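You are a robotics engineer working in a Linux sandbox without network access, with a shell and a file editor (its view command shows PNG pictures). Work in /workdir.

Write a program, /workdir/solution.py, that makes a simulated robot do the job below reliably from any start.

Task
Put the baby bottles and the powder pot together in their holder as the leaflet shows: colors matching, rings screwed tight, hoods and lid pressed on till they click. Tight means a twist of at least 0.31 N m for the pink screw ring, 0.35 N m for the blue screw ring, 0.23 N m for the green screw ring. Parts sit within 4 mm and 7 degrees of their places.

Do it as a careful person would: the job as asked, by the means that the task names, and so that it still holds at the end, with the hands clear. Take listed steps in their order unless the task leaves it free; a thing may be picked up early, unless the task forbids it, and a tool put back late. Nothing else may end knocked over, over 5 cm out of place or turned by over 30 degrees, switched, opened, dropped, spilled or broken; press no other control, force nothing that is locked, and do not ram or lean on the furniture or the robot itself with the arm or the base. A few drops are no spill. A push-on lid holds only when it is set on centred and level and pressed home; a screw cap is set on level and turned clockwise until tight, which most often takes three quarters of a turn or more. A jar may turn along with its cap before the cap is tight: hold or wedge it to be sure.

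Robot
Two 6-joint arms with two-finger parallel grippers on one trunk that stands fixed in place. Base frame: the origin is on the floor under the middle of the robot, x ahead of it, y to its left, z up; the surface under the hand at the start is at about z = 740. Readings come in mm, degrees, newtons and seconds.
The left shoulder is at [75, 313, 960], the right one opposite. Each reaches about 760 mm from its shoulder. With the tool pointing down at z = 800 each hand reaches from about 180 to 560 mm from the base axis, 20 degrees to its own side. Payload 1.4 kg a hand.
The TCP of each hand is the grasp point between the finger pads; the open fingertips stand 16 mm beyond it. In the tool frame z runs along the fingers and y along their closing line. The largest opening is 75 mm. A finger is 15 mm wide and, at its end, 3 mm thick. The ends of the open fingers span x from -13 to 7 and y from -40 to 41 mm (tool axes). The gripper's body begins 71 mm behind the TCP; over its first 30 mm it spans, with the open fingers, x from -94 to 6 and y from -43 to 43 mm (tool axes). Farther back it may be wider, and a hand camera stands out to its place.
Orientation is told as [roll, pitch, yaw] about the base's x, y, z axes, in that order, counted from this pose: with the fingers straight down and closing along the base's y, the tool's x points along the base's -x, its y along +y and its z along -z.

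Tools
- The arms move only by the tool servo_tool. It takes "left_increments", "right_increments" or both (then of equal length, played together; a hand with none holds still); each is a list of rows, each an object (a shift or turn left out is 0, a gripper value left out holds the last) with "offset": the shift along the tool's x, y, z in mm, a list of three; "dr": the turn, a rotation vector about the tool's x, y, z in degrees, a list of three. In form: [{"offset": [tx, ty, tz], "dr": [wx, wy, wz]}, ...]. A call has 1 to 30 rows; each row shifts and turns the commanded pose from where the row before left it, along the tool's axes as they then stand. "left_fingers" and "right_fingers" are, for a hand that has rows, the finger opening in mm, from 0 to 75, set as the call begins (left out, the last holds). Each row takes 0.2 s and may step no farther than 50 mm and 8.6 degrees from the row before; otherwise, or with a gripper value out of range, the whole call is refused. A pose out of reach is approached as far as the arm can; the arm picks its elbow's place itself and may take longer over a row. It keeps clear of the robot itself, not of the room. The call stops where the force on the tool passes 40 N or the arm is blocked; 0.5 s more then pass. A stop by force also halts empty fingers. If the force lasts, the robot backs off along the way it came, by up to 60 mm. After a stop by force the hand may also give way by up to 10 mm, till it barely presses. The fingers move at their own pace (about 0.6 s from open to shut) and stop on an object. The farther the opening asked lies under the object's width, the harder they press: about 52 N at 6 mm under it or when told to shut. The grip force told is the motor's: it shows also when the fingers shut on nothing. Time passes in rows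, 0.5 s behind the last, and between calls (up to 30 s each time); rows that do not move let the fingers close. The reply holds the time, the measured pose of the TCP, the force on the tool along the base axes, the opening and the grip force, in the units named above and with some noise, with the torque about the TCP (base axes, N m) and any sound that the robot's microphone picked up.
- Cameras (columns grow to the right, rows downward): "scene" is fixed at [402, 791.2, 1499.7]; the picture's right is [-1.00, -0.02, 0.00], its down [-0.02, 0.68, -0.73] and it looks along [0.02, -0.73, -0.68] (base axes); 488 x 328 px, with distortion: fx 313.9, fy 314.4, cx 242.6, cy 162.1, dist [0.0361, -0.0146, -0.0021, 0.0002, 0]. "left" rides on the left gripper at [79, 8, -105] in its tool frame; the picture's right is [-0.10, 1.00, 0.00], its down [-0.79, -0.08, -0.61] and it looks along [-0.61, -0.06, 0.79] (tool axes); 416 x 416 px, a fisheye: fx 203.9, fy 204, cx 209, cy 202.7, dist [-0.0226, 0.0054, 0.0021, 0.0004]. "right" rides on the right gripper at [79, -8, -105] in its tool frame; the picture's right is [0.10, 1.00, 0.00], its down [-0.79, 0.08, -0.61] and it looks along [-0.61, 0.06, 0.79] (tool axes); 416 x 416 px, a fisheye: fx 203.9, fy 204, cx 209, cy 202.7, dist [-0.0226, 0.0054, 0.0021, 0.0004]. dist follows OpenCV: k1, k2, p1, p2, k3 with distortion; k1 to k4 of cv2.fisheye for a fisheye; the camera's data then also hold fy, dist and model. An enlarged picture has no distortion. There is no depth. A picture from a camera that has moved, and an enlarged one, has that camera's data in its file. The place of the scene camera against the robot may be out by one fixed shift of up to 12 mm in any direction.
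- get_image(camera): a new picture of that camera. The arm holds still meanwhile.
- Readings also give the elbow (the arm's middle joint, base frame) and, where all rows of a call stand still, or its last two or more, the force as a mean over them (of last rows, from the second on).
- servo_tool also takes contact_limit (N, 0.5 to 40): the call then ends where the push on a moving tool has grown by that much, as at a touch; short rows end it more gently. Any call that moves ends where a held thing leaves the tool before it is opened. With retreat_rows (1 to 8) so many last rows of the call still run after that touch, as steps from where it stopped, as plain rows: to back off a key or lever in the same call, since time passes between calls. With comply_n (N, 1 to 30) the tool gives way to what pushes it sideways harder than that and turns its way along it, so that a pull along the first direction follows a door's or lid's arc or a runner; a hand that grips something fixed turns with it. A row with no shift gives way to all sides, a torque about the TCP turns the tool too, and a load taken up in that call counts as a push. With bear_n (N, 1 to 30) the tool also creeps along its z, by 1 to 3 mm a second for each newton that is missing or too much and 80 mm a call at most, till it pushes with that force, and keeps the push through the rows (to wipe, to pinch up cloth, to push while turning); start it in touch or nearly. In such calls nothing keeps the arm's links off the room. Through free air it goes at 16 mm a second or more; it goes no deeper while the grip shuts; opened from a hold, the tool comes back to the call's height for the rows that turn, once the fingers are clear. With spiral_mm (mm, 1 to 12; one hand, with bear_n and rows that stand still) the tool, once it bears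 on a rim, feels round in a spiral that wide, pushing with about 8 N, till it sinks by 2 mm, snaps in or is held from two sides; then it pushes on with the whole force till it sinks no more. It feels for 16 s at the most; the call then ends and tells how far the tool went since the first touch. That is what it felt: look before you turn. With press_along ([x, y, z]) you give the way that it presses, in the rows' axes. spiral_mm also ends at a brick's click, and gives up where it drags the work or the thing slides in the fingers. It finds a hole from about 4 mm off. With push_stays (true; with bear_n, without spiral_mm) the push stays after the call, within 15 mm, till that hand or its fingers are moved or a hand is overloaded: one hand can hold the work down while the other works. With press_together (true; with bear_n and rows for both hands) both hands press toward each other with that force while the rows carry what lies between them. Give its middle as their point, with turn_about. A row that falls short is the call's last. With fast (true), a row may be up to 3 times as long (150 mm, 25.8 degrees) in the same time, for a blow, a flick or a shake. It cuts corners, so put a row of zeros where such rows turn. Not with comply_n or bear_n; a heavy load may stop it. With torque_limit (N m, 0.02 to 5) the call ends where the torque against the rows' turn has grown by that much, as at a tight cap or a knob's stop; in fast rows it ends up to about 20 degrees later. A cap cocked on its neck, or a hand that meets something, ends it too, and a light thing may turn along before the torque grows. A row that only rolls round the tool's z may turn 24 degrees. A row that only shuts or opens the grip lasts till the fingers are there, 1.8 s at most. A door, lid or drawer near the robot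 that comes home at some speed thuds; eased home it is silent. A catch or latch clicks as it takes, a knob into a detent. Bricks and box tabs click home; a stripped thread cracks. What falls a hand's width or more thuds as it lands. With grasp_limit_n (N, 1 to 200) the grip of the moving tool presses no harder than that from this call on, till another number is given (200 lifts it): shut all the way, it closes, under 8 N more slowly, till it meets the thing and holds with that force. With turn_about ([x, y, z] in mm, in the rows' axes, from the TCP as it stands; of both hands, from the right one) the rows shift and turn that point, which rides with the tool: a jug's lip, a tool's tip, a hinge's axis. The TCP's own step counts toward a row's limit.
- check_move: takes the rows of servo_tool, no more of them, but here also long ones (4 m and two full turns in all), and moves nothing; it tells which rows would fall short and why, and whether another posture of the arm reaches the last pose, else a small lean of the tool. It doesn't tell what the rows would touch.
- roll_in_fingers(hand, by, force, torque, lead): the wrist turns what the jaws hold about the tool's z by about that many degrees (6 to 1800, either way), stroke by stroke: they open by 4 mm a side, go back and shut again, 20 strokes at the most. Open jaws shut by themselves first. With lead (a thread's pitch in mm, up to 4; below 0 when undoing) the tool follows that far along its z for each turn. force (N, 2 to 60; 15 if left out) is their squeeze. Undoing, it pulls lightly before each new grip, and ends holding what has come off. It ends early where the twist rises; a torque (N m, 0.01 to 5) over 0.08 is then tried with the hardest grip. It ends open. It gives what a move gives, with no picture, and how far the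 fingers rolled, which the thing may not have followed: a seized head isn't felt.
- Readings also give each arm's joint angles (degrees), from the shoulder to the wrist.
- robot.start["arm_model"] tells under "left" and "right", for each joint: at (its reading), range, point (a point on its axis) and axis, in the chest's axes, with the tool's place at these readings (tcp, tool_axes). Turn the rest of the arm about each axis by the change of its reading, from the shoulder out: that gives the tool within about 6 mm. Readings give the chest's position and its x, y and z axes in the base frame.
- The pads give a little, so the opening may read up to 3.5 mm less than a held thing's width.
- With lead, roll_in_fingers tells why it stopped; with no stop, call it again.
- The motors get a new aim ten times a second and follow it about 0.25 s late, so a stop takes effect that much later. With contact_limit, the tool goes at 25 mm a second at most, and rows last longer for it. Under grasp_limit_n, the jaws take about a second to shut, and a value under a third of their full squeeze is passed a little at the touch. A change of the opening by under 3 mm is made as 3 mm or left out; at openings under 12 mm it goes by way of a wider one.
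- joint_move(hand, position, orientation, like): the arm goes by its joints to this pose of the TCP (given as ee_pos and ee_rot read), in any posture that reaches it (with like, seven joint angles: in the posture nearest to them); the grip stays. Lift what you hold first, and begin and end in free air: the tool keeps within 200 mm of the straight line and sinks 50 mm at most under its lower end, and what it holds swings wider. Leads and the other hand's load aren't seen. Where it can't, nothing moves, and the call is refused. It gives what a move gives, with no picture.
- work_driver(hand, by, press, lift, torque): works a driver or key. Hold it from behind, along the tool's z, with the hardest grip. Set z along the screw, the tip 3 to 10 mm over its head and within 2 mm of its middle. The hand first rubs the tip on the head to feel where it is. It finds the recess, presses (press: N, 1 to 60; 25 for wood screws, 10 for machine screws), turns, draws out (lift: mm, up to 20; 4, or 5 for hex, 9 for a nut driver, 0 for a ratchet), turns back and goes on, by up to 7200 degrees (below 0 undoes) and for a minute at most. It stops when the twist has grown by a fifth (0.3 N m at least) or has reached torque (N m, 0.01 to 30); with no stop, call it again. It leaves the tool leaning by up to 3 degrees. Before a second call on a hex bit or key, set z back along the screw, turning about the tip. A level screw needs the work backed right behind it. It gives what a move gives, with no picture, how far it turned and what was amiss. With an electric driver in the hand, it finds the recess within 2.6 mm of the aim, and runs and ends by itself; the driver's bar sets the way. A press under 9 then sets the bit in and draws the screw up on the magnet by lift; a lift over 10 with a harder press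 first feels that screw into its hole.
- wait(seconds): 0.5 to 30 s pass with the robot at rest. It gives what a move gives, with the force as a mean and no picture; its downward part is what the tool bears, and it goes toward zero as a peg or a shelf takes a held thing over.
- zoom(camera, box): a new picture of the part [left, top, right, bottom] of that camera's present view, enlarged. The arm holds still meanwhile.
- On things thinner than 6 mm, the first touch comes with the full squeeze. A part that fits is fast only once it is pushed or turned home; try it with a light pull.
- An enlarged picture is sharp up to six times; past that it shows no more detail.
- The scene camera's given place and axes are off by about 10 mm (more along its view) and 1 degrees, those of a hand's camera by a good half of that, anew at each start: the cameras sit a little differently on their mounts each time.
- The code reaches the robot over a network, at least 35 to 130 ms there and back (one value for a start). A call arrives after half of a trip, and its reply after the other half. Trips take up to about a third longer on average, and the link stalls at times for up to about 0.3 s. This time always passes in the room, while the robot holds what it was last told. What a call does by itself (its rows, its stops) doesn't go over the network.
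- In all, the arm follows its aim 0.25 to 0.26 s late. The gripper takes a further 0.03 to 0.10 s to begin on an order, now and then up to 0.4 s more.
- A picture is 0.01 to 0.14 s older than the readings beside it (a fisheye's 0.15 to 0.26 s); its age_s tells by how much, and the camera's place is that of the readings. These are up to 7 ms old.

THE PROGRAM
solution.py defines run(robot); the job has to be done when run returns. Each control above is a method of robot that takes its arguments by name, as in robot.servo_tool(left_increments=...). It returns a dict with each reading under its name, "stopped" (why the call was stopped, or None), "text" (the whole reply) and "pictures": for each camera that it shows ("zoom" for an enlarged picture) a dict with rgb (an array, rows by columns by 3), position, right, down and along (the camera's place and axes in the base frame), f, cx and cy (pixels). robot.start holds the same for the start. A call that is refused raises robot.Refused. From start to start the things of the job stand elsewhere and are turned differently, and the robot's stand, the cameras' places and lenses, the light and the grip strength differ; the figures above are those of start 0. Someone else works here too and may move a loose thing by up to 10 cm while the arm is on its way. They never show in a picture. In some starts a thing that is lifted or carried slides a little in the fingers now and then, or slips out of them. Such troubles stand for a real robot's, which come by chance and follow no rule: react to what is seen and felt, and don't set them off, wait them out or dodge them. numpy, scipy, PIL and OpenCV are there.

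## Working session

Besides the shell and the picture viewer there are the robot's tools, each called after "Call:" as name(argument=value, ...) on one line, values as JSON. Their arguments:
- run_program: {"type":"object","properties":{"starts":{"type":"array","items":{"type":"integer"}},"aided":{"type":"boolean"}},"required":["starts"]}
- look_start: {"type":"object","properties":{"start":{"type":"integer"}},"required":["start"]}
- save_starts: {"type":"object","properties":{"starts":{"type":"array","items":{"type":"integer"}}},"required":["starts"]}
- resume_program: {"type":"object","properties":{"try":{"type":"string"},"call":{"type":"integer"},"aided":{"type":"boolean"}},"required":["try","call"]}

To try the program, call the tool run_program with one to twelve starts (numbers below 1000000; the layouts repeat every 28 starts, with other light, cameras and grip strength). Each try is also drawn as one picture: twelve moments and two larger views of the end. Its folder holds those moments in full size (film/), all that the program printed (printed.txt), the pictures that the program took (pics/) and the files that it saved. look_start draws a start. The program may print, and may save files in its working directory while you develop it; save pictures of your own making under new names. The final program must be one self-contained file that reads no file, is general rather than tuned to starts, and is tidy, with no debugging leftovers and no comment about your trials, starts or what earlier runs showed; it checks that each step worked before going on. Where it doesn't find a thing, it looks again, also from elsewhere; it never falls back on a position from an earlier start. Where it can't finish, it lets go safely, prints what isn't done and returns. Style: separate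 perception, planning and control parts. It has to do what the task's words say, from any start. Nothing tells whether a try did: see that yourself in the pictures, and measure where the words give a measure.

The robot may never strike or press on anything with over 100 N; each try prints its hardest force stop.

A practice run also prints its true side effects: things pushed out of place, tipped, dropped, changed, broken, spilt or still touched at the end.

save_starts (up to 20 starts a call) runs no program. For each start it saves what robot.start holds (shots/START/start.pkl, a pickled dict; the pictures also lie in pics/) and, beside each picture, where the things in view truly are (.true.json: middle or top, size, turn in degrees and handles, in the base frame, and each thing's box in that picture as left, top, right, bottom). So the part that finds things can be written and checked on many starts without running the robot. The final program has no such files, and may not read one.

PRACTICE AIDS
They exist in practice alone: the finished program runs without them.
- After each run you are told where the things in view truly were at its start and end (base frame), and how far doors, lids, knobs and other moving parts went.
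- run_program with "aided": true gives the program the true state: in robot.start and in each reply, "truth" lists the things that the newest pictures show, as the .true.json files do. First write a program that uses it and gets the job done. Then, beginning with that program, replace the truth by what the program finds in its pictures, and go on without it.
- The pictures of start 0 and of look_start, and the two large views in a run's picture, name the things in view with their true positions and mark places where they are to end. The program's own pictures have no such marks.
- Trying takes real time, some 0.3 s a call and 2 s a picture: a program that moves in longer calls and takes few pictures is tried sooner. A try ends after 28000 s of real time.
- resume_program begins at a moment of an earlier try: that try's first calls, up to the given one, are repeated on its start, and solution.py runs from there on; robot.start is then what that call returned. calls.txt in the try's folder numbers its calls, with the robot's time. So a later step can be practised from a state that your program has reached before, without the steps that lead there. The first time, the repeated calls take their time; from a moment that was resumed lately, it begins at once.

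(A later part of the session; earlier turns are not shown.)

```bash
cd /workdir; cat src/i_control.py src/g_closeup.py
```

```text
# =============================================================================
# Control
# =============================================================================

FELL_SHORT = "it fell short"


def read_pose(reply, hand):
    rotation = Rotation.from_euler("xyz", reply[hand + "_ee_rot"], degrees=True).as_matrix()
    return pose(reply[hand + "_ee_pos"], rotation @ DOWN)


def read_joints(reply, hand):
    """The joint angles, sharpened by the finer reading of the TCP."""
    q = np.delete(np.array(reply[hand + "_joint angles"], float), 2)
    told, reckoned = read_pose(reply, hand), forward(hand, q)
    miss = np.r_[told[:3, 3] - reckoned[:3, 3], turn_vector(told[:3, :3] @ reckoned[:3, :3].T)]
    weight = 1 / np.array([0.1, 0.1, 0.1, 0.07, 0.07, 0.07])
    slope = weight[:, None] * jacobian(hand, q)
    return q + np.linalg.solve(slope.T @ slope + np.eye(6) / 0.06 ** 2, slope.T @ (weight * miss))


def steps_between(poses):
    """The steps from pose to pose, cut up where they are too long for a row."""
    steps = []
    for step in inverse(poses[:-1]) @ poses[1:]:
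        count = int(max(length(step[:3, 3]) / 49.0, length(turn_vector(step[:3, :3])) / 8.5)) + 1
        marks = blend(pose(), step, np.linspace(0, 1, count + 1))
        steps += list(inverse(marks[:-1]) @ marks[1:])
    return steps


class Arm:
    """One arm with its readings. Friction makes each joint trail its command, which is made up for here."""

    def __init__(self, body, hand):
        self.body, self.hand = body, hand
        picture = body.reply["pictures"][hand]
        self.lens = Lens(picture)
        self.model = ArmModel(hand, inverse(read_pose(body.reply, hand)) @ camera_pose(picture))
        self.q, self.command = read_joints(body.reply, hand), None
        self.slack, self.droop = np.zeros(6), np.zeros(6)
        self.trail = np.array([0.25, 0.7, 0.4, 0.55, 0.45, 0.5])

    @property
    def tool(self):
        return self.model.tool(self.q, self.slack)

    @property
    def opening(self):
        return self.reading("gripper_width")

    @property
    def aim(self):
        """The joint angles that the motors are now told to hold."""
        q = inverse_kinematics(self.hand, self.command)
        return np.where(np.isnan(q), self.q, q)

    def reading(self, name):
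        return self.body.reply[f"{self.hand}_{name}"]

    def note(self, way):
        q = read_joints(self.body.reply, self.hand)
        self.slack = np.where(way != 0, way, np.clip(self.slack + (q - self.q) / 0.3, -1, 1))
        self.q = q

    def learn(self, way):
        surprise = np.clip(self.aim - self.q - self.droop - self.trail * way, -0.8, 0.8) * (way != 0)
        self.droop += 0.15 * surprise
        self.trail = np.clip(self.trail + 0.15 * surprise * way, 0.1, 1.3)

    def relax(self):
        """After a stop or a push the commanded pose is not known; this sets it to the measured one."""
        if self.command is None:
            self.command = read_pose(self.body.reply, self.hand)
            self.body.call("joint_move", hand=self.hand, position=self.reading("ee_pos"),
                           orientation=self.reading("ee_rot"), like=self.reading("joint angles"))

    def steps(self, route, speed):
        """The steps of the commanded pose that lead the joints along a route, and the way that each last moves."""
        self.relax()
        path = paced(self.hand, np.vstack([self.q, route]), speed)
        ways, way, turning = [], np.zeros(6), self.q.copy()
        for q in path:
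            moved = (np.abs(q - turning) > 0.12) | ((q - turning) * way > 0)
            way = np.where(moved, np.sign(q - turning), way)
            turning = np.where(moved, q, turning)
            ways.append(way)
        aims = np.clip(path + self.droop + self.trail * np.array(ways), JOINT_MIN, JOINT_MAX)
        return steps_between(np.concatenate([self.command[None], forward(self.hand, aims)])), way

    def move(self, route, speed=40.0, **options):
        """Follows a route; a soft part that gives way in the grip stops the arm as if lost, so it goes on then."""
        for _ in range(3):
            stopped = self.body.move({self.hand: route}, speed, **options)
            if "left the tool" not in (stopped or ""):
                break
            route = route[min(length(np.array(route) - self.q).argmin() + 1, len(route) - 1):]
        return stopped

    def line(self, *tools, speed=22.0, **options):
        """Moves the tool straight from pose to pose; tells why it stopped, if it did."""
        ends = [self.tool, *tools]
        path = self.model.joints(np.concatenate([blend(a, b, np.linspace(0.2, 1, 5)) for a, b in zip(ends, tools)]))
        if joint_room(path).min() < -2:
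            raise Mishap("it is out of reach")
        return self.move(path, speed, **options)

    def centre(self, point, target, within):
        """Brings a point in tool axes over a target with the wrist's joints, which have the least friction."""
        for _ in range(4):
            miss = (target - apply(self.tool, point))[:2]
            if length(miss) < within:
                break
            self.relax()
            slope = jacobian(self.hand, self.q, apply(forward(self.hand, self.q), point))[:2, 3:5]
            change = np.clip(np.linalg.solve(slope.T @ slope + 0.2 * np.eye(2), slope.T @ miss), -1.5, 1.5)
            way = np.r_[0, 0, 0, np.sign(change) * (np.abs(change) > 0.1), 0]
            goal = self.q + np.r_[0, 0, 0, change, 0] + self.droop + self.trail * way
            run_up = goal - way * (2 * self.trail + 0.9)
            commands = forward(self.hand, np.array([self.aim, run_up, run_up, (run_up + goal) / 2, goal]))
            self.body.play({self.hand: steps_between(commands)}, {self.hand: way})

    def hold(self, rows, **options):
        return self.body.play({self.hand: rows * [pose()]}, **options)

    def open(self, width):
        self.relax()
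        self.hold(2, **{self.hand + "_fingers": float(width)})

    def shut(self, force):
        self.hold(6, grasp_limit_n=force, **{self.hand + "_fingers": 0})

    def bear(self, force, steps, **options):
        """Makes steps while the tool pushes straight down with a force; tells why it stopped, if it did."""
        return self.body.play({self.hand: steps}, bear_n=force, press_along=(-self.tool[2, :3]).tolist(), **options)

    def swing(self, rotation, point):
        """Turns the commanded pose slowly about a point, both in tool axes; any push stays."""
        count = int(np.ceil(length(rotation) / 2.5))
        return self.body.play({self.hand: count * [turned(pose(), turn(rotation / count), point)] + 2 * [pose()]})

    def torque(self, axis):
        """The torque on the tool about an axis through the TCP, given in tool axes."""
        return float(self.tool[:3, :3] @ axis @ self.reading("ft_torque"))

    def picture(self):
        return Picture(self.body.call("get_image", camera=self.hand)["pictures"][self.hand], self)

    def enlarged(self, region):
        return self.body.call("zoom", camera=self.hand, box=region)["pictures"]["zoom"]

    def close_up(self, parts, margin):
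        return Picture(self.enlarged(framing(self.lens, self.tool @ self.model.mount, parts, margin)), self)


class Body:
    """The robot's controls, with the state of both arms kept up to date. sounds is all that it has heard."""

    def __init__(self, robot):
        self.robot, self.reply, self.sounds = robot, robot.start, []
        self.arms = {hand: Arm(self, hand) for hand in SIDE}

    def call(self, control, ways=None, **arguments):
        try:
            reply = getattr(self.robot, control)(**arguments)
        except self.robot.Refused as refusal:
            raise Mishap(f"a call was refused ({refusal})") from refusal
        if reply.get("heard"):
            self.sounds.append(str(reply["heard"]))
        if "left_ee_pos" in reply:
            self.reply = reply
            for hand, arm in self.arms.items():
                arm.note((ways or {}).get(hand, np.zeros(6)))
        return reply

    def play(self, steps, ways=None, **options):
        """Plays a list of steps for each moving hand; tells why it stopped, if it did."""
        count = max(len(own) for own in steps.values())
        for first in range(0, count, 30):
            chunks = {hand: [*own, *count * [pose()]][first:min(first + 30, count)] for hand, own in steps.items()}
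            rows = {hand + "_increments": [{"offset": step[:3, 3].tolist(), "dr": turn_vector(step[:3, :3]).tolist()}
                                           for step in chunk] for hand, chunk in chunks.items()}
            stopped = self.call("servo_tool", ways, **rows, **options)["stopped"]
            for hand, chunk in chunks.items():
                arm = self.arms[hand]
                known = arm.command is not None and not stopped and "bear_n" not in options
                arm.command = np.linalg.multi_dot([arm.command, *chunk]) if known else None
            if stopped:
                return stopped
        return None

    def move(self, routes, speed=40.0, **options):
        """Moves each hand through its list of joint angles, easing in and out; tells why it stopped, if it did."""
        steps, ways = {}, {}
        for hand, route in routes.items():
            steps[hand], ways[hand] = self.arms[hand].steps(route, speed)
        stopped = self.play(steps, ways, **options)
        for hand in () if stopped else routes:
            arm = self.arms[hand]
            if np.abs(arm.q - routes[hand][-1]).max() > 3.0:
                arm.command, stopped = None, FELL_SHORT
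            else:
                arm.learn(ways[hand])
        return stopped


# =============================================================================
# Perception: close looks and things that have moved
# =============================================================================

def framing(lens, camera, parts, margin):
    """The square of a camera's view that holds the parts, with a margin in mm."""
    points = apply(inverse(camera), np.vstack([part.skin for part in parts]))
    pixels = lens.project(points)
    low, high = pixels.min(0), pixels.max(0)
    half = np.clip(max(high - low) / 2 + margin * lens.focal[0] / length(points.mean(0)), 35, 130)
    middle = np.clip((low + high) / 2, half, lens.size - half)
    return np.round(np.r_[middle - half, middle + half]).astype(int).tolist()


def grounded(part):
    """The part's pose, put on the table if it is seen in it or barely over it."""
    gap = part.skin[:, 2].min() - TABLE
    return shifted(part.pose, -gap * Z) if gap < 4 else part.pose


def shift_all(parts, motion):
    for part in parts:
        part.pose = pose(apply(motion, part.foot), turn(turn_vector(motion[:3, :3] @ part.pose[:3, :3])))


def level_part(motion, point):
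    """What a motion does within the table's plane, at a point."""
    return shifted(turned(pose(), about(2, heading(motion[:3, 0])), point), flat(apply(motion, point) - point))


def fit_tilted(picture, part, others, search, spread, tilt, axes=np.eye(3), pivot=None):
    """The part as it is fitted with the given freedom, and the score of that."""
    for _ in range(3 if part.kind == "vent" else 1):   # seen end on, a vent shows its tilt only faintly
        fit = fit_parts(picture, [part], search, spread, tilt, others, axes, pivot)
        part = part.at(fit.motion @ part.pose)
    return part, float(np.sqrt(fit.quality * overlap(picture, part, others)))


def fit_held(picture, part, others):
    """The part as it truly sits between the fingers, where it may have slid and swung. A teat may be squashed."""
    axes, pivot = picture.tool[:3, :3], apply(picture.tool, 8.0 * Z)
    across = axes[:, 1] @ part.pose[:3, :3]
    gives = (0.0, 0.17) if part.kind == "teat" else (0.0,)

    def fitted(angle, search, spread, swing):
        options = []
        for squash in (pose(rotation=np.eye(3) - give * np.outer(across, across)) for give in gives):
            guess = part.at(turned(part.pose, turn(angle * axes[:, 1]), pivot) @ squash)
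            found, score = fit_tilted(picture, guess, others, search, spread, swing, axes, pivot)
            options.append((part.at(found.pose @ np.linalg.inv(squash)), score))
        return max(options, key=lambda option: option[1])

    vent = part.kind == "vent"
    best = fitted(0, 6.0, (3, 1, 2), 12.0 if vent else (0.7, 3, 0.7))
    for angle in (0, -12, 12, -26, 26):
        if best[1] < 0.6:
            found, score = fitted(angle, 16.0, (10, 1, 10), 12.0 if vent else (2, 6, 2))
            best = max(best, (found, score - 0.08), key=lambda option: option[1])
    return best


def fit_seated(picture, part, others):
    """The part as it sits on its stack, maybe askew, and the score of that."""
    best = fit_tilted(picture, part, others, 9.0, (6, 6, 4), (3, 3, 0))
    for angle in range(0, 360, 60):
        if best[1] < 0.55:
            guess = part.at(shifted(turned(part.pose, turn(22 * direction(angle)), part.foot), 6 * Z))
            found, score = fit_tilted(picture, guess, others, 14.0, (10, 10, 5), (9, 9, 0))
            best = max(best, (found, score - 0.08), key=lambda option: option[1])
    return best


def rim_search(picture, wells):
    """The motion that best lays the wells' rims on their colours, within a hand's width of where they were."""
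    cell, middle, azimuth = 4.0, np.mean([well.foot for well in wells], 0), heading(wells[0].pose[:3, 0])
    line = cell * np.arange(-70, 71)
    pixels = picture.pixels(middle + np.reshape(box(line, line, [wells[0].shape.height]), (len(line), -1, 3)))
    rim = (np.abs(np.hypot(*np.indices((19, 19)) - 9) * cell - 30) < 2.6).astype(np.float32)
    moves = np.array(box(line[42:-42], line[42:-42], np.arange(-60.0, 61.0, 3.0)))
    scores = 0.0
    for well, offset in zip(wells, WELL_OFFSETS):
        match = cv2.filter2D(sample(picture.paint(well), pixels) * picture.lens.covers(pixels), -1, rim)
        at = np.round((moves + offset * direction(azimuth + moves[:, 2]))[:, :2] / cell).astype(int) + 70
        scores = scores + match[at[:, 0], at[:, 1]]
    move = moves[scores.argmax()]
    return shifted(turned(pose(), about(2, move[2]), middle), flat(move))


def follow_holder(picture, fixed, others):
    """Moves the wells and what is in them to where the picture shows them; tells if they may be lost."""
    wells = [part for part in fixed if part.kind == "well"]
    middle = np.mean([well.foot for well in wells], 0)

    def fitted(motion):
        moved = [part.at(motion @ part.pose) for part in fixed]
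        fit = fit_parts(picture, [p for p in moved if p.kind == "well"], 9.0, (15, 15, 2), (0, 0, 4),
                        others + [p for p in moved if p.kind != "well"])
        return fit.quality, level_part(fit.motion @ motion, middle)

    shown = sum(outline(picture, well, others + [p for p in fixed if p is not well]).share
                for well in wells if length(well.foot - picture.eye) < 430 and picture.sees(well.centre, -20))
    if shown < 1.2:
        return False
    quality, motion = fitted(pose())
    if quality < 0.45:
        second = fitted(rim_search(picture, wells))
        quality, motion = second if second[0] > quality + 0.12 else (quality, motion)
    if quality > 0.4:
        shift_all(fixed, motion)
    return quality < 0.25


def follow_part(picture, part, others):
    """Moves a loose part to where the picture shows it; tells if it is gone from its place to nowhere in view."""
    if (length(part.centre - picture.eye) > 430 or not picture.sees(part.centre, 15)
            or outline(picture, part, others).share < 0.7):
        return False
    best = judge(picture, part, 8.0, others, 2.0)
    if best.score < 0.45:
        near = [s for s in detect(picture, [(part.kind, part.colour)], others, True)
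                if length(s.part.centre - part.centre) < 150 and s.score > max(0.55, best.score + 0.2)]
        best = max([best] + near, key=lambda sighting: sighting.score)
    if best.score > 0.55 and length(flat(best.part.centre - part.centre)) > 5:
        part.pose = grounded(best.part)
    return best.score < 0.15


def review(picture, parts, carried):
    """Brings the parts' places up to date with a wide picture, and tells which ones it misses."""
    fixed = [part for part in parts if not part.loose and part not in carried]
    gone = fixed if fixed and follow_holder(picture, fixed, [p for p in parts if p not in fixed]) else []
    return gone + [part for part in parts if part.loose and part not in carried
                   and follow_part(picture, part, [p for p in parts if p is not part])]
```

```bash
cd /workdir; cat src/b_models.py; cat exp/z_log.py exp/zz.py
```

```text
# =============================================================================
# Models of the parts and of the gripper
# =============================================================================

def box(xs, ys, zs):
    return list(itertools.product(xs, ys, zs))


def along(corners, spacing):
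    """Points about evenly spread along a polyline, with its direction at each."""
    corners = np.asarray(corners, float)
    points, tangents = [], []
    for a, b in zip(corners, corners[1:]):
        count = max(1, int(round(length(b - a) / spacing)))
        points.append(a + np.outer((np.arange(count) + 0.5) / count, b - a))
        tangents.append(np.tile(unit(b - a), (count, 1)))
    return np.vstack(points), np.vstack(tangents)


class Shape:
    """A body of revolution. Its profile runs (radius, height) from the bottom, round the outside.

    painted lists the profile's segments that bear the part's colour (all, if left out), faint those on which it
    only shows from close by. The largest patch of that colour has its middle at the height mark and shows an area
    of about patch mm2; vivid tells how saturated it looks. bulk is the profile of what else must not be touched.
    """
    HALO = 50
    SWELL = 1.012   # colours bleed, so that a part looks a little wider than it is

    def __init__(self, profile, patch, mark, painted=None, faint=(), centre=None, bulk=(), vivid=1.0):
        self.profile = np.array(profile, float) * [self.SWELL, 1.0]
        self.start, self.end = self.profile[:-1], self.profile[1:]
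        step = unit(self.end - self.start)
        self.normal = np.c_[step[:, 1], -step[:, 0]]
        count = len(self.start)
        self.painted = np.isin(np.arange(count), range(count) if painted is None else painted)
        self.faint = np.isin(np.arange(count), faint)
        self.radius, self.height = self.profile.max(0)
        self.middle, self.span = self.height / 2 * Z, np.hypot(self.radius, self.height / 2)
        self.patch, self.mark, self.vivid = patch, mark * Z, vivid
        self.centre = (self.height / 2 if centre is None else centre) * Z
        rim = np.vstack([along(line, 0.5)[0] for line in (profile, bulk) if len(line)])
        widths = np.full(int(self.height) + 2 * self.HALO, -1.0)
        np.maximum.at(widths, np.round(rim[:, 1]).astype(int) + self.HALO, rim[:, 0])
        self.reach = widths.max()
        self.distances = ndimage.distance_transform_edt(np.arange(self.reach + self.HALO) > widths[:, None] + 0.5)
        levels = np.flatnonzero(widths >= 0)
        levels = np.unique(np.r_[levels[::15], levels[-1], np.flatnonzero(widths == self.reach)[[0, -1]]])
        self.skin = np.vstack([widths[z] * direction(np.arange(0, 360, 30)) + (z - self.HALO) * Z for z in levels])

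    def distance(self, points):
        """About how far points in the shape's own frame lie from it."""
        z, r = points[..., 2] + self.HALO + 0.5, np.hypot(points[..., 0], points[..., 1]) + 0.5
        near_z, near_r = np.clip(z, 0, len(self.distances) - 1), np.minimum(r, self.distances.shape[1] - 1)
        return self.distances[near_z.astype(int), near_r.astype(int)] + np.maximum(np.abs(z - near_z), r - near_r)

    def hit(self, eye, rays):
        """For each ray from the eye: its multiple at the first hit (inf if none) and the segment."""
        (r0, z0), (r1, z1) = self.start.T, self.end.T
        level = z0 == z1
        slope = (r1 - r0) / np.where(level, 1.0, z1 - z0)
        rise = np.where(np.abs(rays[:, 2:]) < 1e-9, 1e-9, rays[:, 2:])
        at_eye = r0 + slope * (eye[2] - z0)
        a = np.sum(rays[:, :2] ** 2, 1)[:, None] - (slope * rise) ** 2
        b = (rays[:, :2] @ eye[:2])[:, None] - slope * rise * at_eye
        c = eye[:2] @ eye[:2] - at_eye ** 2
        root = np.sqrt(np.where(b * b - a * c >= 0, b * b - a * c, np.nan))
        a = np.where(np.abs(a) < 1e-12, 1e-12, a)
        t = np.stack([(-b - root) / a, (-b + root) / a])
        z = eye[2] + t * rise
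        t = np.where((t > 0) & ((z - z0) * (z - z1) <= 0), t, np.inf).min(0)
        plane = (z0 - eye[2]) / rise
        r = np.hypot(eye[0] + plane * rays[:, :1], eye[1] + plane * rays[:, 1:2])
        t = np.where(level, np.where((plane > 0) & ((r - r0) * (r - r1) <= 0), plane, np.inf), t)
        return t.min(1), t.argmin(1)

    def edges(self, eye, spacing):
        """Points and tangents of the rims and outlines that may show from the eye."""
        points, tangents = [], []
        for i in range(1, len(self.start)):
            r, z = self.profile[i]
            before, after = self.normal[i - 1], self.normal[i]
            ring = direction(np.linspace(0, 360, int(np.clip(6.3 * r / spacing, 8, 90)), endpoint=False))
            rim = r * ring + z * Z
            sight = eye - rim
            faces = [n[0] * np.sum(ring * sight, 1) + n[1] * sight[:, 2] > 0 for n in (before, after)]
            marked = before @ after < 0.75 or self.painted[i - 1] != self.painted[i]
            shows = (faces[0] != faces[1]) | (faces[0] & marked)
            points.append(rim[shows])
            tangents.append(np.cross(Z, ring[shows]))
        for a, b, n in zip(self.start, self.end, self.normal):
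            if n[0] < 0.05:
                continue
            cosine = (n[0] * a[0] + n[1] * (a[1] - eye[2])) / (n[0] * max(length(eye[:2]), 1e-6))
            count = int(min(length(b - a) / spacing, 30))
            if abs(cosine) < 1 and count:
                r, z = (a + np.outer((np.arange(count) + 0.5) / count, b - a)).T
                for sign in (-1, 1):
                    out = direction(heading(eye) + sign * np.degrees(np.arccos(cosine)))
                    points.append(np.outer(r, out) + np.outer(z, Z))
                    tangents.append(np.tile(unit((b - a)[0] * out + (b - a)[1] * Z), (count, 1)))
        return np.vstack(points), np.vstack(tangents)


SHAPES = {
    "bottle": Shape([(0, 0), (24.4, 0), (25.9, 1.5), (25.9, 11.5), (26.1, 18.5), (26, 70.2), (26.1, 81.7),
                     (26, 85.5), (17.9, 98), (17.9, 112), (15.9, 112), (15.9, 98), (0, 98)],
                    560, 76, painted=[3, 5], centre=80, bulk=[(26, 0), (26, 92)], vivid=0.6),
    "pot": Shape([(0, 0), (24.5, 0), (26, 1.5), (26, 52), (21.8, 52), (21.8, 61), (18.6, 61), (18.6, 52),
                  (0, 52)], 3200, 32, centre=50),
    "vent": Shape([(0, 0), (2.5, 0.6), (3.9, 3.3), (3.9, 79.3), (11.1, 79.3), (14.1, 85), (17, 85), (17, 90),
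                   (8.55, 90), (8.55, 98.2), (7.2, 100.2), (0, 100.2)], 1050, 72, centre=87.5),
    "teat": Shape([(0, 0), (17.5, 0), (17.5, 2.5), (13.4, 2.5), (13.4, 12), (12.4, 15.7), (10, 19.5), (7, 23),
                   (5.5, 27), (5.1, 28.5), (5.6, 31.5), (3.5, 36), (0, 36)],
                  700, 11, painted=range(3, 12), faint=range(3), centre=8),
    "ring": Shape([(19, 0), (26, 0), (26, 13.3), (21.9, 13.3), (21.9, 21.5), (14.3, 21.5), (14.3, 13.3),
                   (19, 13.3), (19, 0)], 1900, 11, centre=15),
    "hood": Shape([(0, 0), (26, 0), (25.4, 41), (23, 43), (12, 44.5), (0, 45)], 3000, 23, centre=30),
    "lid": Shape([(0, 0), (26, 0), (26, 11), (25, 12), (0, 12)], 2200, 6),
    "well": Shape([(27.2, 0), (32, 0), (32, 26), (30, 26), (27.2, 23.5), (27.2, 0)], 2200, 13, centre=20,
                  bulk=[(50, -8), (50, 0)]),
}
PLATE = 8.0
WELL_PITCH = 80.0
WELL_ORDER = ("pink", "blue", "green", "yellow")
WELL_OFFSETS = WELL_PITCH * (np.arange(4) - 1.5)
BOTTLE_COLOURS = WELL_ORDER[:3]
# The leaflet's order, and how high over its well's floor each part ends.
SEATS = {"pot": 0.0, "bottle": 0.0, "vent": 27.0, "teat": 117.0, "ring": 101.3, "lid": 52.0, "hood": 114.6}
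STEPS = list(SEATS)
STACKS = {**dict.fromkeys(BOTTLE_COLOURS, ("bottle", "vent", "teat", "ring", "hood")), "yellow": ("pot", "lid")}
KIT = ([("well", colour) for colour in WELL_ORDER]
       + [(kind, colour) for kind in ("bottle", "ring", "hood") for colour in BOTTLE_COLOURS]
       + [("pot", "cream"), ("lid", "yellow")] + 3 * [("vent", "teal"), ("teat", "amber")])


@dataclass(eq=False)
class Part:
    """A thing of the set. Its pose's z runs along its axis; well is the one that it sits in, once it does."""
    kind: str
    colour: str
    pose: np.ndarray
    well: "Part" = None

    @property
    def shape(self):
        return SHAPES[self.kind]

    @property
    def foot(self):
        return self.pose[:3, 3]

    @property
    def centre(self):
        return apply(self.pose, self.shape.centre)

    @property
    def axis(self):
        return self.pose[:3, 2]

    @property
    def skin(self):
        return apply(self.pose, self.shape.skin)

    @property
    def name(self):
        return f"{self.colour} {self.kind}"

    @property
    def loose(self):
        return self.kind != "well" and self.well is None

    @property
    def frame(self):
        """The pose with its y level, and upright if it nearly is. A well keeps its x along the holder."""
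        if self.axis[2] > 0.97:
            return pose(self.centre - self.shape.centre, about(2, heading(self.pose[:3, 0]) * (self.kind == "well")))
        return pose(self.foot, about(2, heading(self.axis)) @ about(1, angle_between(self.axis, Z)))

    def at(self, place, fixed=False):
        """A copy at another pose; a fixed one doesn't count as loose."""
        return Part(self.kind, self.colour, place, self.well or (self if fixed else None))

    def seated(self, well):
        return Part(self.kind, self.colour, pose(well.foot + SEATS[self.kind] * Z), well)

    def suits(self, well):
        return self.kind in STACKS[well.colour] and self.colour in (well.colour, "cream", "teal", "amber")


class Block:
    """A convex body, given by its corners."""

    def __init__(self, corners):
        self.middle = np.mean(corners, 0)
        self.span = length(corners - self.middle).max()
        self.planes = np.unique(ConvexHull(corners).equations.round(6), axis=0)

    def hit(self, eye, rays):
        toward = rays @ self.planes[:, :3].T
        t = -(self.planes[:, :3] @ eye + self.planes[:, 3]) / np.where(np.abs(toward) < 1e-9, 1e-9, toward)
        enter, leave = np.where(toward < 0, t, -np.inf).max(1), np.where(toward >= 0, t, np.inf).min(1)
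        return np.where((enter < leave) & (enter > 0), enter, np.inf), np.zeros(len(rays), int)


# One finger in tool axes, with y counted outward from its pad. The edges are those that its camera sees.
FINGER_EDGES = ([(-45.3, 1.9, -30), (-35.1, 1.2, -19), (-25, 0.5, -8), (-17.8, 0, 0), (-13.4, 0, 5), (-7.9, 0, 12)],
                [(7.5, 0.5, 13), (7.5, 2, 13)],
                [(7.5, 2.5, 11), (7.7, 3.5, 4), (7.4, 5, -3), (7.4, 6.7, -13), (8.3, 12, -28), (8.2, 18.3, -43)])
FINGER_PIECES = (box([-8, 8], [-0.3, 3], [14]) + box([-30, 8], [-0.3, 7.2], [-13]),
                 box([-30, 8], [0, 7.2], [-13]) + box([-96, 9], [1, 28], [-58, -72]) + box([-96], [1, 12], [-46]))
PALM = (Block(box([-96, 10], [-48, 48], [-103, -62])), Block(box([-75, -12], [-32, 32], [-230, -100])))
FINGERTIP = 15.0
WIDEST = 75.0


def finger_points(points, opening):
    """Points of one finger as they lie on both fingers at an opening."""
    shifted_out = np.asarray(points, float) + opening / 2 * Y
    return np.vstack([shifted_out, shifted_out * [1, -1, 1]])


def gripper_blocks(opening):
    pieces = [half for piece in FINGER_PIECES for half in np.split(finger_points(piece, opening), 2)]
    return [Block(piece) for piece in pieces] + list(PALM)


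# Sections of a finger as (z, lowest x, thickness).
FINGER_SECTIONS = ((FINGERTIP, -7, 2.5), (7, -12, 3), (-2, -19, 5), (-11, -28, 6.5), (-20, -36, 9), (-30, -45, 12),
                   (-35, -62, 14), (-40, -79, 17), (-46, -96, 20), (-58, -96, 28))


def gripper_balls(hand, opening):
    """Middles (tool axes) and radii of balls that together stand for the fingers, palm, wrist and camera."""
    finger = [(x, y, z) for z, low, thickness in FINGER_SECTIONS
              for x in np.linspace(low, 8, int((8 - low) / 13) + 2) for y in (0, thickness)]
    palm = box(np.linspace(-86, 0, 6), np.linspace(-38, 38, 5), [-72, -93])
    wrist = box([-44], [0], [-125, -166, -200])
    camera = [(x, 8 * SIDE[hand], -126) for x in (15, 35, 55)] + [(82, 8 * SIDE[hand], -122)]
    radii = 2 * len(finger) * [0] + len(palm) * [11] + len(wrist) * [38] + [14, 14, 14, 18]
    return np.vstack([finger_points(finger, opening), palm, wrist, camera]), np.array(radii, float)


# ---------------------------------------------------------------- development log
import pickle, time as _time, functools, traceback, os, copy
np.set_printoptions(precision=1, suppress=True, linewidth=220)
_LOG = open('log.txt', 'w'); _PICS = open('looks.pkl', 'wb'); _S = dict(calls=0, job=None, depth=0, pics=0, truth=None)
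def log(*a):
    j = _S['job']; t = j.body.reply['time'] if j else 0
    print('%6.1f #%d' % (t, _S['calls']), '  ' * _S['depth'], *a, file=_LOG, flush=True)
def _lean(T): return int(round(np.degrees(np.arcsin(-T[2, 0]))))
def _fmt(v):
    if isinstance(v, Part): return '%s@%s/%.0f' % (v.name, v.centre.round(1), angle_between(v.axis, Z))
    if isinstance(v, Arm): return v.hand[0].upper()
    if isinstance(v, Carry): return 'Carry(%s %s%s lean %d -> %s %s lean %d cost %.1f)' % (v.hand, _fmt(v.part), '' if v.handling is HANDLING[v.part.kind] else ' SPARE', _lean(v.part.frame @ v.grasp), 'seat' if v.goal.well else 'rest', v.goal.centre.round(), _lean(v.end), v.cost)
    if isinstance(v, np.ndarray) and v.shape == (4, 4): return 'T%s yaw %d lean %d' % (v[:3, 3].round(1), heading(-v[:3, 0]), _lean(v))
    if isinstance(v, np.ndarray): return str(v.round(1)) if v.size < 7 else 'arr%s' % (v.shape,)
    if isinstance(v, (tuple, list)): return '(' + ', '.join(_fmt(x) for x in v[:5]) + ')'
    if isinstance(v, float): return '%.2f' % v
    if isinstance(v, Picture): return 'pic%d' % getattr(v, 'number', -1)
    if isinstance(v, Fit): return 'Fit q%.2f s%.2f' % (v.quality, v.share)
    if isinstance(v, Sighting): return 'Sight %.2f %s' % (v.score, _fmt(v.part))
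    return str(v)[:60]
def _wrap(cls, name, after=None):
    f = getattr(cls, name)
    @functools.wraps(f)
    def g(self, *a, **k):
        log(name, *[_fmt(x) for x in a]); _S['depth'] += 1
        try: r = f(self, *a, **k)
        except Mishap as e: log('MISHAP', e); raise
        finally: _S['depth'] -= 1
        extra = after(self, *a) if after else ''
        if r is not None or extra: log(' ', name, '->', _fmt(r), extra or '')
        return r
    setattr(cls, name, g)
def _true(point, n=1):
    T = _S['truth'] or []
    T = sorted(T, key=lambda t: length(np.array(t['centre']) - point))[:n]
    return ' '.join('[%s %s yaw %s tilt %s z%s]' % (t['name'], t['centre'], t['yaw'], t['tilt'], t['foot_top_z']) for t in T)
_call = Body.call
def _logged_call(self, control, ways=None, **k):
    r = _call(self, control, ways, **k); _S['calls'] += 1
    if r.get('truth'): _S['truth'] = r['truth']
    if control == 'servo_tool':
        special = {x: (np.round(v, 2) ) for x, v in k.items() if not x.endswith(('increments','along'))}
        for h in SIDE:
            if h + '_increments' in k and (r['stopped'] or r.get('heard') or set(special) - {'left_fingers', 'right_fingers'}):
                a = self.arms[h]
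                log('.', h[0], len(k[h + '_increments']), ' '.join('%s=%s' % x for x in special.items()), _fmt(a.tool), 'F', r.get(h + '_mean force', r[h + '_ft_force']), 'M', r[h + '_ft_torque'], 'w', a.opening, r.get('heard') or '', (r['stopped'] or '')[:70],
                    {x: v for x, v in r.items() if not x.startswith(('left', 'right', 'chest', 'stop')) and x not in ('stopped', 'text', 'time', 'truth', 'pictures', 'heard')} or '')
    return r
Body.call = _logged_call
_pinit = Picture.__init__
def _logged_picture(self, data, arm):
    _pinit(self, data, arm); j = _S['job']; self.number = _S['pics']; _S['pics'] += 1
    d = dict(data); d['rgb'] = cv2.imencode('.png', data['rgb'])[1]
    parts = [(p.kind, p.colour, p.pose, j.parts.index(p.well) if p.well else None) for p in j.parts] if j else []
    pickle.dump(dict(n=self.number, data=d, hand=arm.hand, q=arm.q, slack=arm.slack, w=arm.opening, model=dict(arm.model.__dict__), parts=parts, truth=_S['truth'], held=j.parts.index(j.hold.part) if j and j.hold else None), _PICS); _PICS.flush()
Picture.__init__ = _logged_picture
def _wrapf(name, show):
    f = globals()[name]
    def g(*a, **k):
        r = f(*a, **k); s = show(r, *a)
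        if s: log('~', name, s)
        return r
    globals()[name] = g
_wrapf('fit_tilted', lambda r, pic, part, *a: '%s %s d%s score %.2f %s' % (_fmt(pic), _fmt(r[0]), (r[0].centre - part.centre).round(1), r[1], _true(r[0].centre)))
_wrapf('overlap', lambda r, pic, part, *a: part.well is not None and not pic.lens.fisheye and _S['job'].hold is not None and '%s %.2f' % (part.kind, r))
_wrapf('judge', lambda r, pic, part, *a: not pic.lens.fisheye and '%s %s d%s %s' % (_fmt(pic), _fmt(r), (r.part.centre - part.centre).round(1), _true(r.part.centre)))
_wrapf('fit_parts', lambda r, pic, parts, *a: not pic.lens.fisheye and (len(parts) > 1 or parts[0].kind == 'well' or tuple(a[1]) == (10, 10, 2.0)) and _S['job'] and _S['job'].planner and '%s %s %s d%s' % (_fmt(pic), [p.kind for p in parts], _fmt(r), (apply(r.motion, parts[-1].centre) - parts[-1].centre).round(1)))
_review = review
def review(picture, parts, carried):
    before = [p.centre for p in parts]; gone = _review(picture, parts, carried)
    moved = ['%s %s' % (p.name, (p.centre - b).round()) for p, b in zip(parts, before) if length(p.centre - b) > 9]
    if moved or gone: log('~ review', _fmt(picture), 'moved', moved, 'gone', [p.name for p in gone])
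    return gone
for _n in ('take_stock', 'look_round', 'take', 'relay', 'seat', 'sight_seat', 'press', 'tighten', 'screw', 'twist', 'press_home', 'let_go', 'lower_on', 'inspect', 'put_away', 'put_aside', 'put_down_here'):
    _wrap(Job, _n)
_wrap(Job, 'look_at_held', lambda j, arm: 'inside %s axis %s' % (j.hold.inside[:3, 3].round(1), (100 * j.hold.inside[:3, 2]).round()))
_lo = Job.lower_on
def _lower(self, arm, end, seat):
    r = _lo(self, arm, end, seat); log('  lowered', ((arm.tool @ self.hold.inside)[:3, 3] - seat).round(1)); return r
Job.lower_on = _lower
_mv = Body.move
def _move(self, routes, *a, **k):
    r = _mv(self, routes, *a, **k)
    if r == FELL_SHORT: log('SHORT', {h: (self.arms[h].q - routes[h][-1]).round(1) for h in routes}, {h: self.arms[h].q for h in routes})
    return r
Body.move = _move
_centre = Arm.centre
def _logged_centre(self, point, target, within):
    a = (target - apply(self.tool, point)).round(1); c = _S['calls']; _centre(self, point, target, within)
    log('centre', a, '->', (target - apply(self.tool, point)).round(1), _S['calls'] - c)
Arm.centre = _logged_centre
_step = Job.step
def _logged_step(self):
    state = {k: v for k, v in self.__dict__.items() if k not in ('body', 'arms')}
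    arms = {h: {k: v for k, v in a.__dict__.items() if k != 'body'} for h, a in self.arms.items()}
    def plain(o):
        return o
    if not os.path.exists('room.pkl'): pickle.dump(self.planner.room.__dict__, open('room.pkl', 'wb'))
    P = self.parts
    pickle.dump(dict(parts=[(p.kind, p.colour, p.pose, P.index(p.well) if p.well else None, p in self.fast, self.hops[p]) for p in P], front=self.planner.front,
                     failures=dict(self.failures), surveys=self.surveys, unsure=self.unsure, holder_set=self.holder_set,
                     arms={h: dict(model=dict(a.model.__dict__), lens=dict(a.lens.__dict__), q=a.q, slack=a.slack, droop=a.droop, trail=a.trail) for h, a in self.arms.items()}),
                open('state_%d.pkl' % _S['calls'], 'wb'))
    log('=== step, cpu %.0f' % _time.process_time())
    if STOP_AT and STOP_AT(self): return False
    return _step(self)
Job.step = _logged_step
STOP_AT = lambda job: sum(job.failures.values()) > 7; RESUME = None; AIDED = True
def _resumed(robot, folder, call):
    st = pickle.load(open(f'{folder}/state_{call}.pkl', 'rb')); first = robot.start
    start = pickle.load(open('/workdir/shots/0/start.pkl', 'rb'))
    robot.start = dict(robot.wait(seconds=0.5), pictures=start['pictures']); job = Job(robot); _S['calls'] = call + 1
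    for h, a in job.arms.items():
        d = st['arms'][h]; a.model.__dict__.update(d['model']); a.lens.__dict__.update(d['lens']); a.slack, a.droop, a.trail = d['slack'], d['droop'], d['trail']
    job.parts[:] = [Part(*p[:3]) for p in st['parts']]
    for p, (_, _, _, w, fast, hops) in zip(job.parts, st['parts']):
        p.well = None if w is None else job.parts[w]; job.hops[p] = hops
        if fast: job.fast.add(p)
    room = Room.__new__(Room); room.__dict__ = pickle.load(open(f'{folder}/room.pkl', 'rb'))
    job.planner = Planner({h: a.model for h, a in job.arms.items()}, room, job.parts); job.planner.front = st['front']
    job.surveys, job.unsure, job.holder_set = st['surveys'], st['unsure'], st['holder_set']
    job.take_stock = lambda: None
    return job
def run(robot):
    job = _resumed(robot, *RESUME) if RESUME else Job(robot); _S['job'] = job
    try: job.assemble()
    except Mishap as mishap: print(f"Stopping: {mishap}")
    except Exception: traceback.print_exc(file=_LOG); _LOG.flush(); print(traceback.format_exc()[-900:])
    job.report(); print('time %.0f calls %d cpu %.0f' % (job.body.reply['time'], _S['calls'], _time.process_time()))

def yaws(job, arm, tag, colour):
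    T=job.body.call('get_image',camera='scene').get('truth')
    if not T: return
    d={t['name']:t for t in T}
    r,b,H=d.get(colour+' screw ring'),d.get(colour+' baby bottle'),d.get('bottle holder')
    s = 'TRUE %s' % tag
    if r and b: s+=' ring %s tilt %s/%s rel %s' % (r['centre'],r['tilt'],b['tilt'],(b['yaw']-r['yaw'])%360)
    elif r: s+=' ring %s tilt %s yaw %s' % (r['centre'],r['tilt'],r['yaw'])
    if H: s+=' holder %s yaw %s tilt %s' % (H['centre'],H['yaw'],H['tilt'])
    log(s)
_tw = Job.twist
def _twist(self, arm, ring, *a):
    _S['colour']=ring.colour
    if AIDED: yaws(self, arm, 'before', ring.colour)
    r = _tw(self, arm, ring, *a)
    if AIDED: yaws(self, arm, 'after', ring.colour)
    return r
Job.twist = _twist
_tq = Arm.torque
def _torque(self, axis):
    r=_tq(self, axis); log('torque %.2f'%r, 'F', self.body.reply.get(self.hand+'_mean force'), 'tilt %.1f'%angle_between(self.tool[:3,:3]@axis,Z))
    if AIDED: yaws(_S['job'], self, '', _S['colour'])
    return r
Arm.torque=_torque
```

```bash
cd /workdir; cat dev/lg.sh; cat runs/035_start2/printed.txt | tail -20; grep -n "SHORT\|MISHAP" runs/035_start2/log.txt | cut -c1-200 | head -40
```

```text
#!/bin/bash
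# lg.sh run pattern before after [max]; only the best of several fits of one picture is shown
f=/workdir/runs/$1/log.txt; [ -f $f ] || f=$(ls /workdir/runs/$1*/log.txt | head -1)
python3 - "$f" <<'P' | grep -m${5:-1} -B$3 -A$4 -E "$2" | cut -c1-${W:-200}
import sys,re
L=[re.sub(r' M \[[^]]*\]|(left|right)_fingers=0|\.0\b|array','',re.sub(r' +',' ',l).replace('[ ','[').replace(' ]',']')).replace('grasp_limit_n','g').replace('fit_tilted','ft').strip() for l in open(sys.argv[1])]
out=[]
for l in L:
    m=re.search(r'~ ft (pic\d+).*score (\S+)',l)
    if m and out:
        p=re.search(r'~ ft (pic\d+).*score (\S+)',out[-1])
        if p and p[1]==m[1]:
            if float(m[2])>float(p[2]): out[-1]=l
            out[-1]=out[-1].rstrip('+')+'+'
            continue
    out.append(l)
try: print('\n'.join(out))
except BrokenPipeError: pass
P
green bottle: the left arm was stopped
teal vent: it does not go into its place
teal vent: the right arm was stopped
amber teat: the hand does not get to it
pink ring: it does not get tight
pink ring: the pink ring is not where it was seen before
pink ring: there is no way to take it
pink ring: there is no way to take it
Not done: yellow lid, green hood, pink hood, blue hood, pink ring
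time 1373 calls 842 cpu 229
119: 259.8 #168      SHORT {'left': array([-0.1, -1.4,  4.2, -2.6, -0.1,  0. ])} {'left': array([40.6, 64.5, 27.7, 78.3, 98.2, 42.7])}
120: 259.8 #168      MISHAP the left arm was stopped
121: 259.8 #168    MISHAP the left arm was stopped
177: 404.3 #255      SHORT {'right': array([-0.2, -1.4, -0.6,  3.1,  0. ,  0.2])} {'right': array([ 66. ,  14.3, 130.7, -15.3, 124. ,  19.2])}
192: 419.2 #269      SHORT {'right': array([-0.2, -2.1, -1.8,  6.2, -0.2,  0. ])} {'right': array([ 66.1,  13.8, 129.3, -11.8, 123.9,  19.3])}
198: 422.1 #272    MISHAP it does not go into its place
215: 476.9 #292      SHORT {'right': array([-0. , -2.2, -0.4,  3.1, -0.1,  0. ])} {'right': array([ 66.7,  14.3, 130. , -16.5, 127. ,  20.3])}
216: 476.9 #292      MISHAP the right arm was stopped
217: 476.9 #292    MISHAP the right arm was stopped
385: 769.9 #468    MISHAP the hand does not get to it
698:1271.8 #796    MISHAP it does not get tight
706:1290.1 #805    MISHAP the pink ring is not where it was seen before
```

```bash
cd /workdir; cat runs/035_start8/printed.txt | tail -20; grep -n "SHORT\|MISHAP" runs/035_start8/log.txt | cut -c1-200 | head -40; cat src/a_geometry.py | sed -n 75,205p
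```

```text
blue bottle: it does not sit right
pink ring: it does not get tight
pink ring: the pink ring is not where it was seen before
pink ring: there is no way to take it
pink ring: there is no way to take it
pink ring: there is no way to take it
green ring: the amber teat is not where it was seen before
yellow lid: the left arm was stopped
Not done: blue ring (not found), pink hood, yellow lid, green hood, blue hood, green ring, pink ring, green bottle
time 928 calls 566 cpu 208
81: 198.3 #123      MISHAP it does not sit right
82: 198.3 #123    MISHAP it does not sit right
371: 612.6 #374      SHORT {'right': array([ 0.6, -0.2, -0. ,  3.9, -1.5, -0.1])} {'right': array([41.3, 37.2, 79.2, 55. , 97.6, 49.5])}
429: 692.4 #441    MISHAP it does not get tight
435: 699.1 #445    MISHAP the pink ring is not where it was seen before
485: 804.7 #504      MISHAP the amber teat is not where it was seen before
486: 804.7 #504    MISHAP the amber teat is not where it was seen before
508: 911.0 #557    SHORT {'left': array([ 0.4, -5.6, -3.1, -6.2,  0.1, -1. ])} {'left': array([ 48. ,  33.2, 103. ,  29. ,  89.4,  44.4])}
509: 911.0 #557    MISHAP the left arm was stopped
    m[..., i, i] = m[..., j, j] = np.cos(a)
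    m[..., j, i] = np.sin(a)
    m[..., i, j] = -np.sin(a)
    return m


def turn(vector):
    return Rotation.from_rotvec(vector, degrees=True).as_matrix()


def turn_vector(matrix):
    return Rotation.from_matrix(matrix).as_rotvec(degrees=True)


def align(a, b):
    """The smallest rotation that takes direction a to direction b."""
    return turn(unit(np.cross(a, b) + [1e-10, 0, 0]) * angle_between(a, b)[..., None])


def pose(position=(0.0, 0.0, 0.0), rotation=np.eye(3)):
    position, rotation = np.asarray(position, float), np.asarray(rotation, float)
    t = np.zeros(np.broadcast_shapes(position.shape[:-1], rotation.shape[:-2]) + (4, 4))
    t[..., :3, :3], t[..., :3, 3], t[..., 3, 3] = rotation, position, 1.0
    return t


def rotated(rotation, v):
    return np.einsum("...ij,...j->...i", rotation, v)


def inverse(t):
    back = np.swapaxes(t[..., :3, :3], -1, -2)
    return pose(-rotated(back, t[..., :3, 3]), back)


def apply(t, points):
    """One point or a list of points, moved by one pose or by each of several."""
    points = np.asarray(points, float)
    moved = points @ np.swapaxes(t[..., :3, :3], -1, -2)
    return moved + (t[..., :3, 3] if points.ndim == 1 else t[..., None, :3, 3])


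def shifted(t, offset):
    return pose(t[..., :3, 3] + offset, t[..., :3, :3])


def turned(t, rotation, centre):
    return pose(centre + rotated(rotation, t[..., :3, 3] - centre), rotation @ t[..., :3, :3])


def blend(a, b, share):
    """Poses on the straight way from a to b."""
    share = np.asarray(share, float)[..., None]
    swing = turn_vector(a[:3, :3].T @ b[:3, :3])
    return pose(a[:3, 3] + share * (b[:3, 3] - a[:3, 3]), a[:3, :3] @ turn(share * swing))


def tool_rotation(yaw, lean):
    """Fingers closing level; a positive lean swings them away from the camera's side."""
    return about(2, yaw) @ about(1, -np.asarray(lean, float)) @ DOWN


def arm_base(hand):
    return np.array([60.0, 300.0 * SIDE[hand], 960.0])


def arm_chain(hand, q):
    """Tool pose, joint origins and joint axes for one or many sets of joint angles."""
    s, q = SIDE[hand], np.asarray(q, float)
    r1 = about(2, -s * q[..., 0])
    r2 = r1 @ about(1, q[..., 1])
    r3 = r2 @ about(1, q[..., 2] - 90)
    r4 = r3 @ about(1, q[..., 3] - 90)
    r5 = r4 @ about(0, s * (q[..., 4] - 90))
    tool = r5 @ about(2, s * q[..., 5]) @ DOWN
    shoulder = arm_base(hand) + 20.0 * r1[..., 0]
    elbow = shoulder + UPPER_ARM * r2[..., 2]
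    knuckle = elbow + r3 @ FOREARM
    wrist = knuckle - WRIST_LINK * r4[..., 2]
    origins = np.stack([arm_base(hand) + 0 * wrist, shoulder, elbow, knuckle, wrist, wrist], -2)
    pitch = r1[..., 1]
    axes = np.stack([-s * r1[..., 2], pitch, pitch, pitch, s * r4[..., 0], s * r5[..., 2]], -2)
    return pose(wrist + tool @ WRIST_TO_TCP, tool), origins, axes


def forward(hand, q):
    return arm_chain(hand, q)[0]


def inverse_kinematics(hand, t):
    """Joint angles for one or many tool poses; NaN where the arm is too short."""
    s, r = SIDE[hand], t[..., :3, :3]
    wrist = t[..., :3, 3] - r @ WRIST_TO_TCP - arm_base(hand)
    azimuth = heading(wrist)
    local = about(2, -azimuth) @ r
    pitch = np.degrees(np.arctan2(local[..., 0, 2], local[..., 2, 2])) % 360
    swing = np.degrees(np.arcsin(np.clip(local[..., 1, 2], -1, 1)))
    roll = heading((about(0, -swing) @ about(1, 180 - pitch) @ local @ DOWN)[..., 0])
    out = length(wrist[..., :2]) - 20.0 - WRIST_LINK * np.sin(np.radians(pitch))
    up = wrist[..., 2] - WRIST_LINK * np.cos(np.radians(pitch))
    fore = length(FOREARM)
    cosine = (out ** 2 + up ** 2 - UPPER_ARM ** 2 - fore ** 2) / (2 * UPPER_ARM * fore)
    bend = np.arccos(np.where(np.abs(cosine) <= 1, cosine, np.nan))
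    q2 = np.degrees(np.arctan2(out, up) - np.arctan2(fore * np.sin(bend), UPPER_ARM + fore * cosine))
    q3 = np.degrees(bend + np.arctan2(FOREARM[2], FOREARM[0]))
    return np.stack([-s * azimuth, q2, q3, pitch - q2 - q3, 90 + s * swing, s * roll], -1)


def joint_room(q):
    """Degrees left to the nearest joint limit; negative where the pose is out of reach."""
    return np.nan_to_num(np.minimum(q - JOINT_MIN, JOINT_MAX - q).min(-1), nan=-99.0)


def jacobian(hand, q, point=None):
    """Shift of a point on the tool and turn of the tool, per degree of each joint."""
    tool, origins, axes = arm_chain(hand, q)
    point = tool[:3, 3] if point is None else point
    return np.vstack([np.radians(1.0) * np.cross(axes, point - origins).T, axes.T])


def gravity_load(hand, q):
    """Rough torque in N m that the arm's own weight puts on each joint."""
    tool, origins, axes = arm_chain(hand, q)
    o = np.moveaxis(origins, -2, 0)
    masses = [((o[1] + o[2]) / 2, 1.4), ((o[2] + o[3]) / 2, 1.0), (o[3], 0.45), (o[4], 0.4),
              (apply(tool, [-44.0, 0.0, -100.0]), 0.8)]
    load = np.zeros(np.shape(q))
    for link, (centre, mass) in enumerate(masses, 2):
        moment = np.cross(centre[..., None, :] - origins, -9.81e-3 * mass * Z)
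        load[..., :link] += np.sum(moment * axes, -1)[..., :link]
    return load
```

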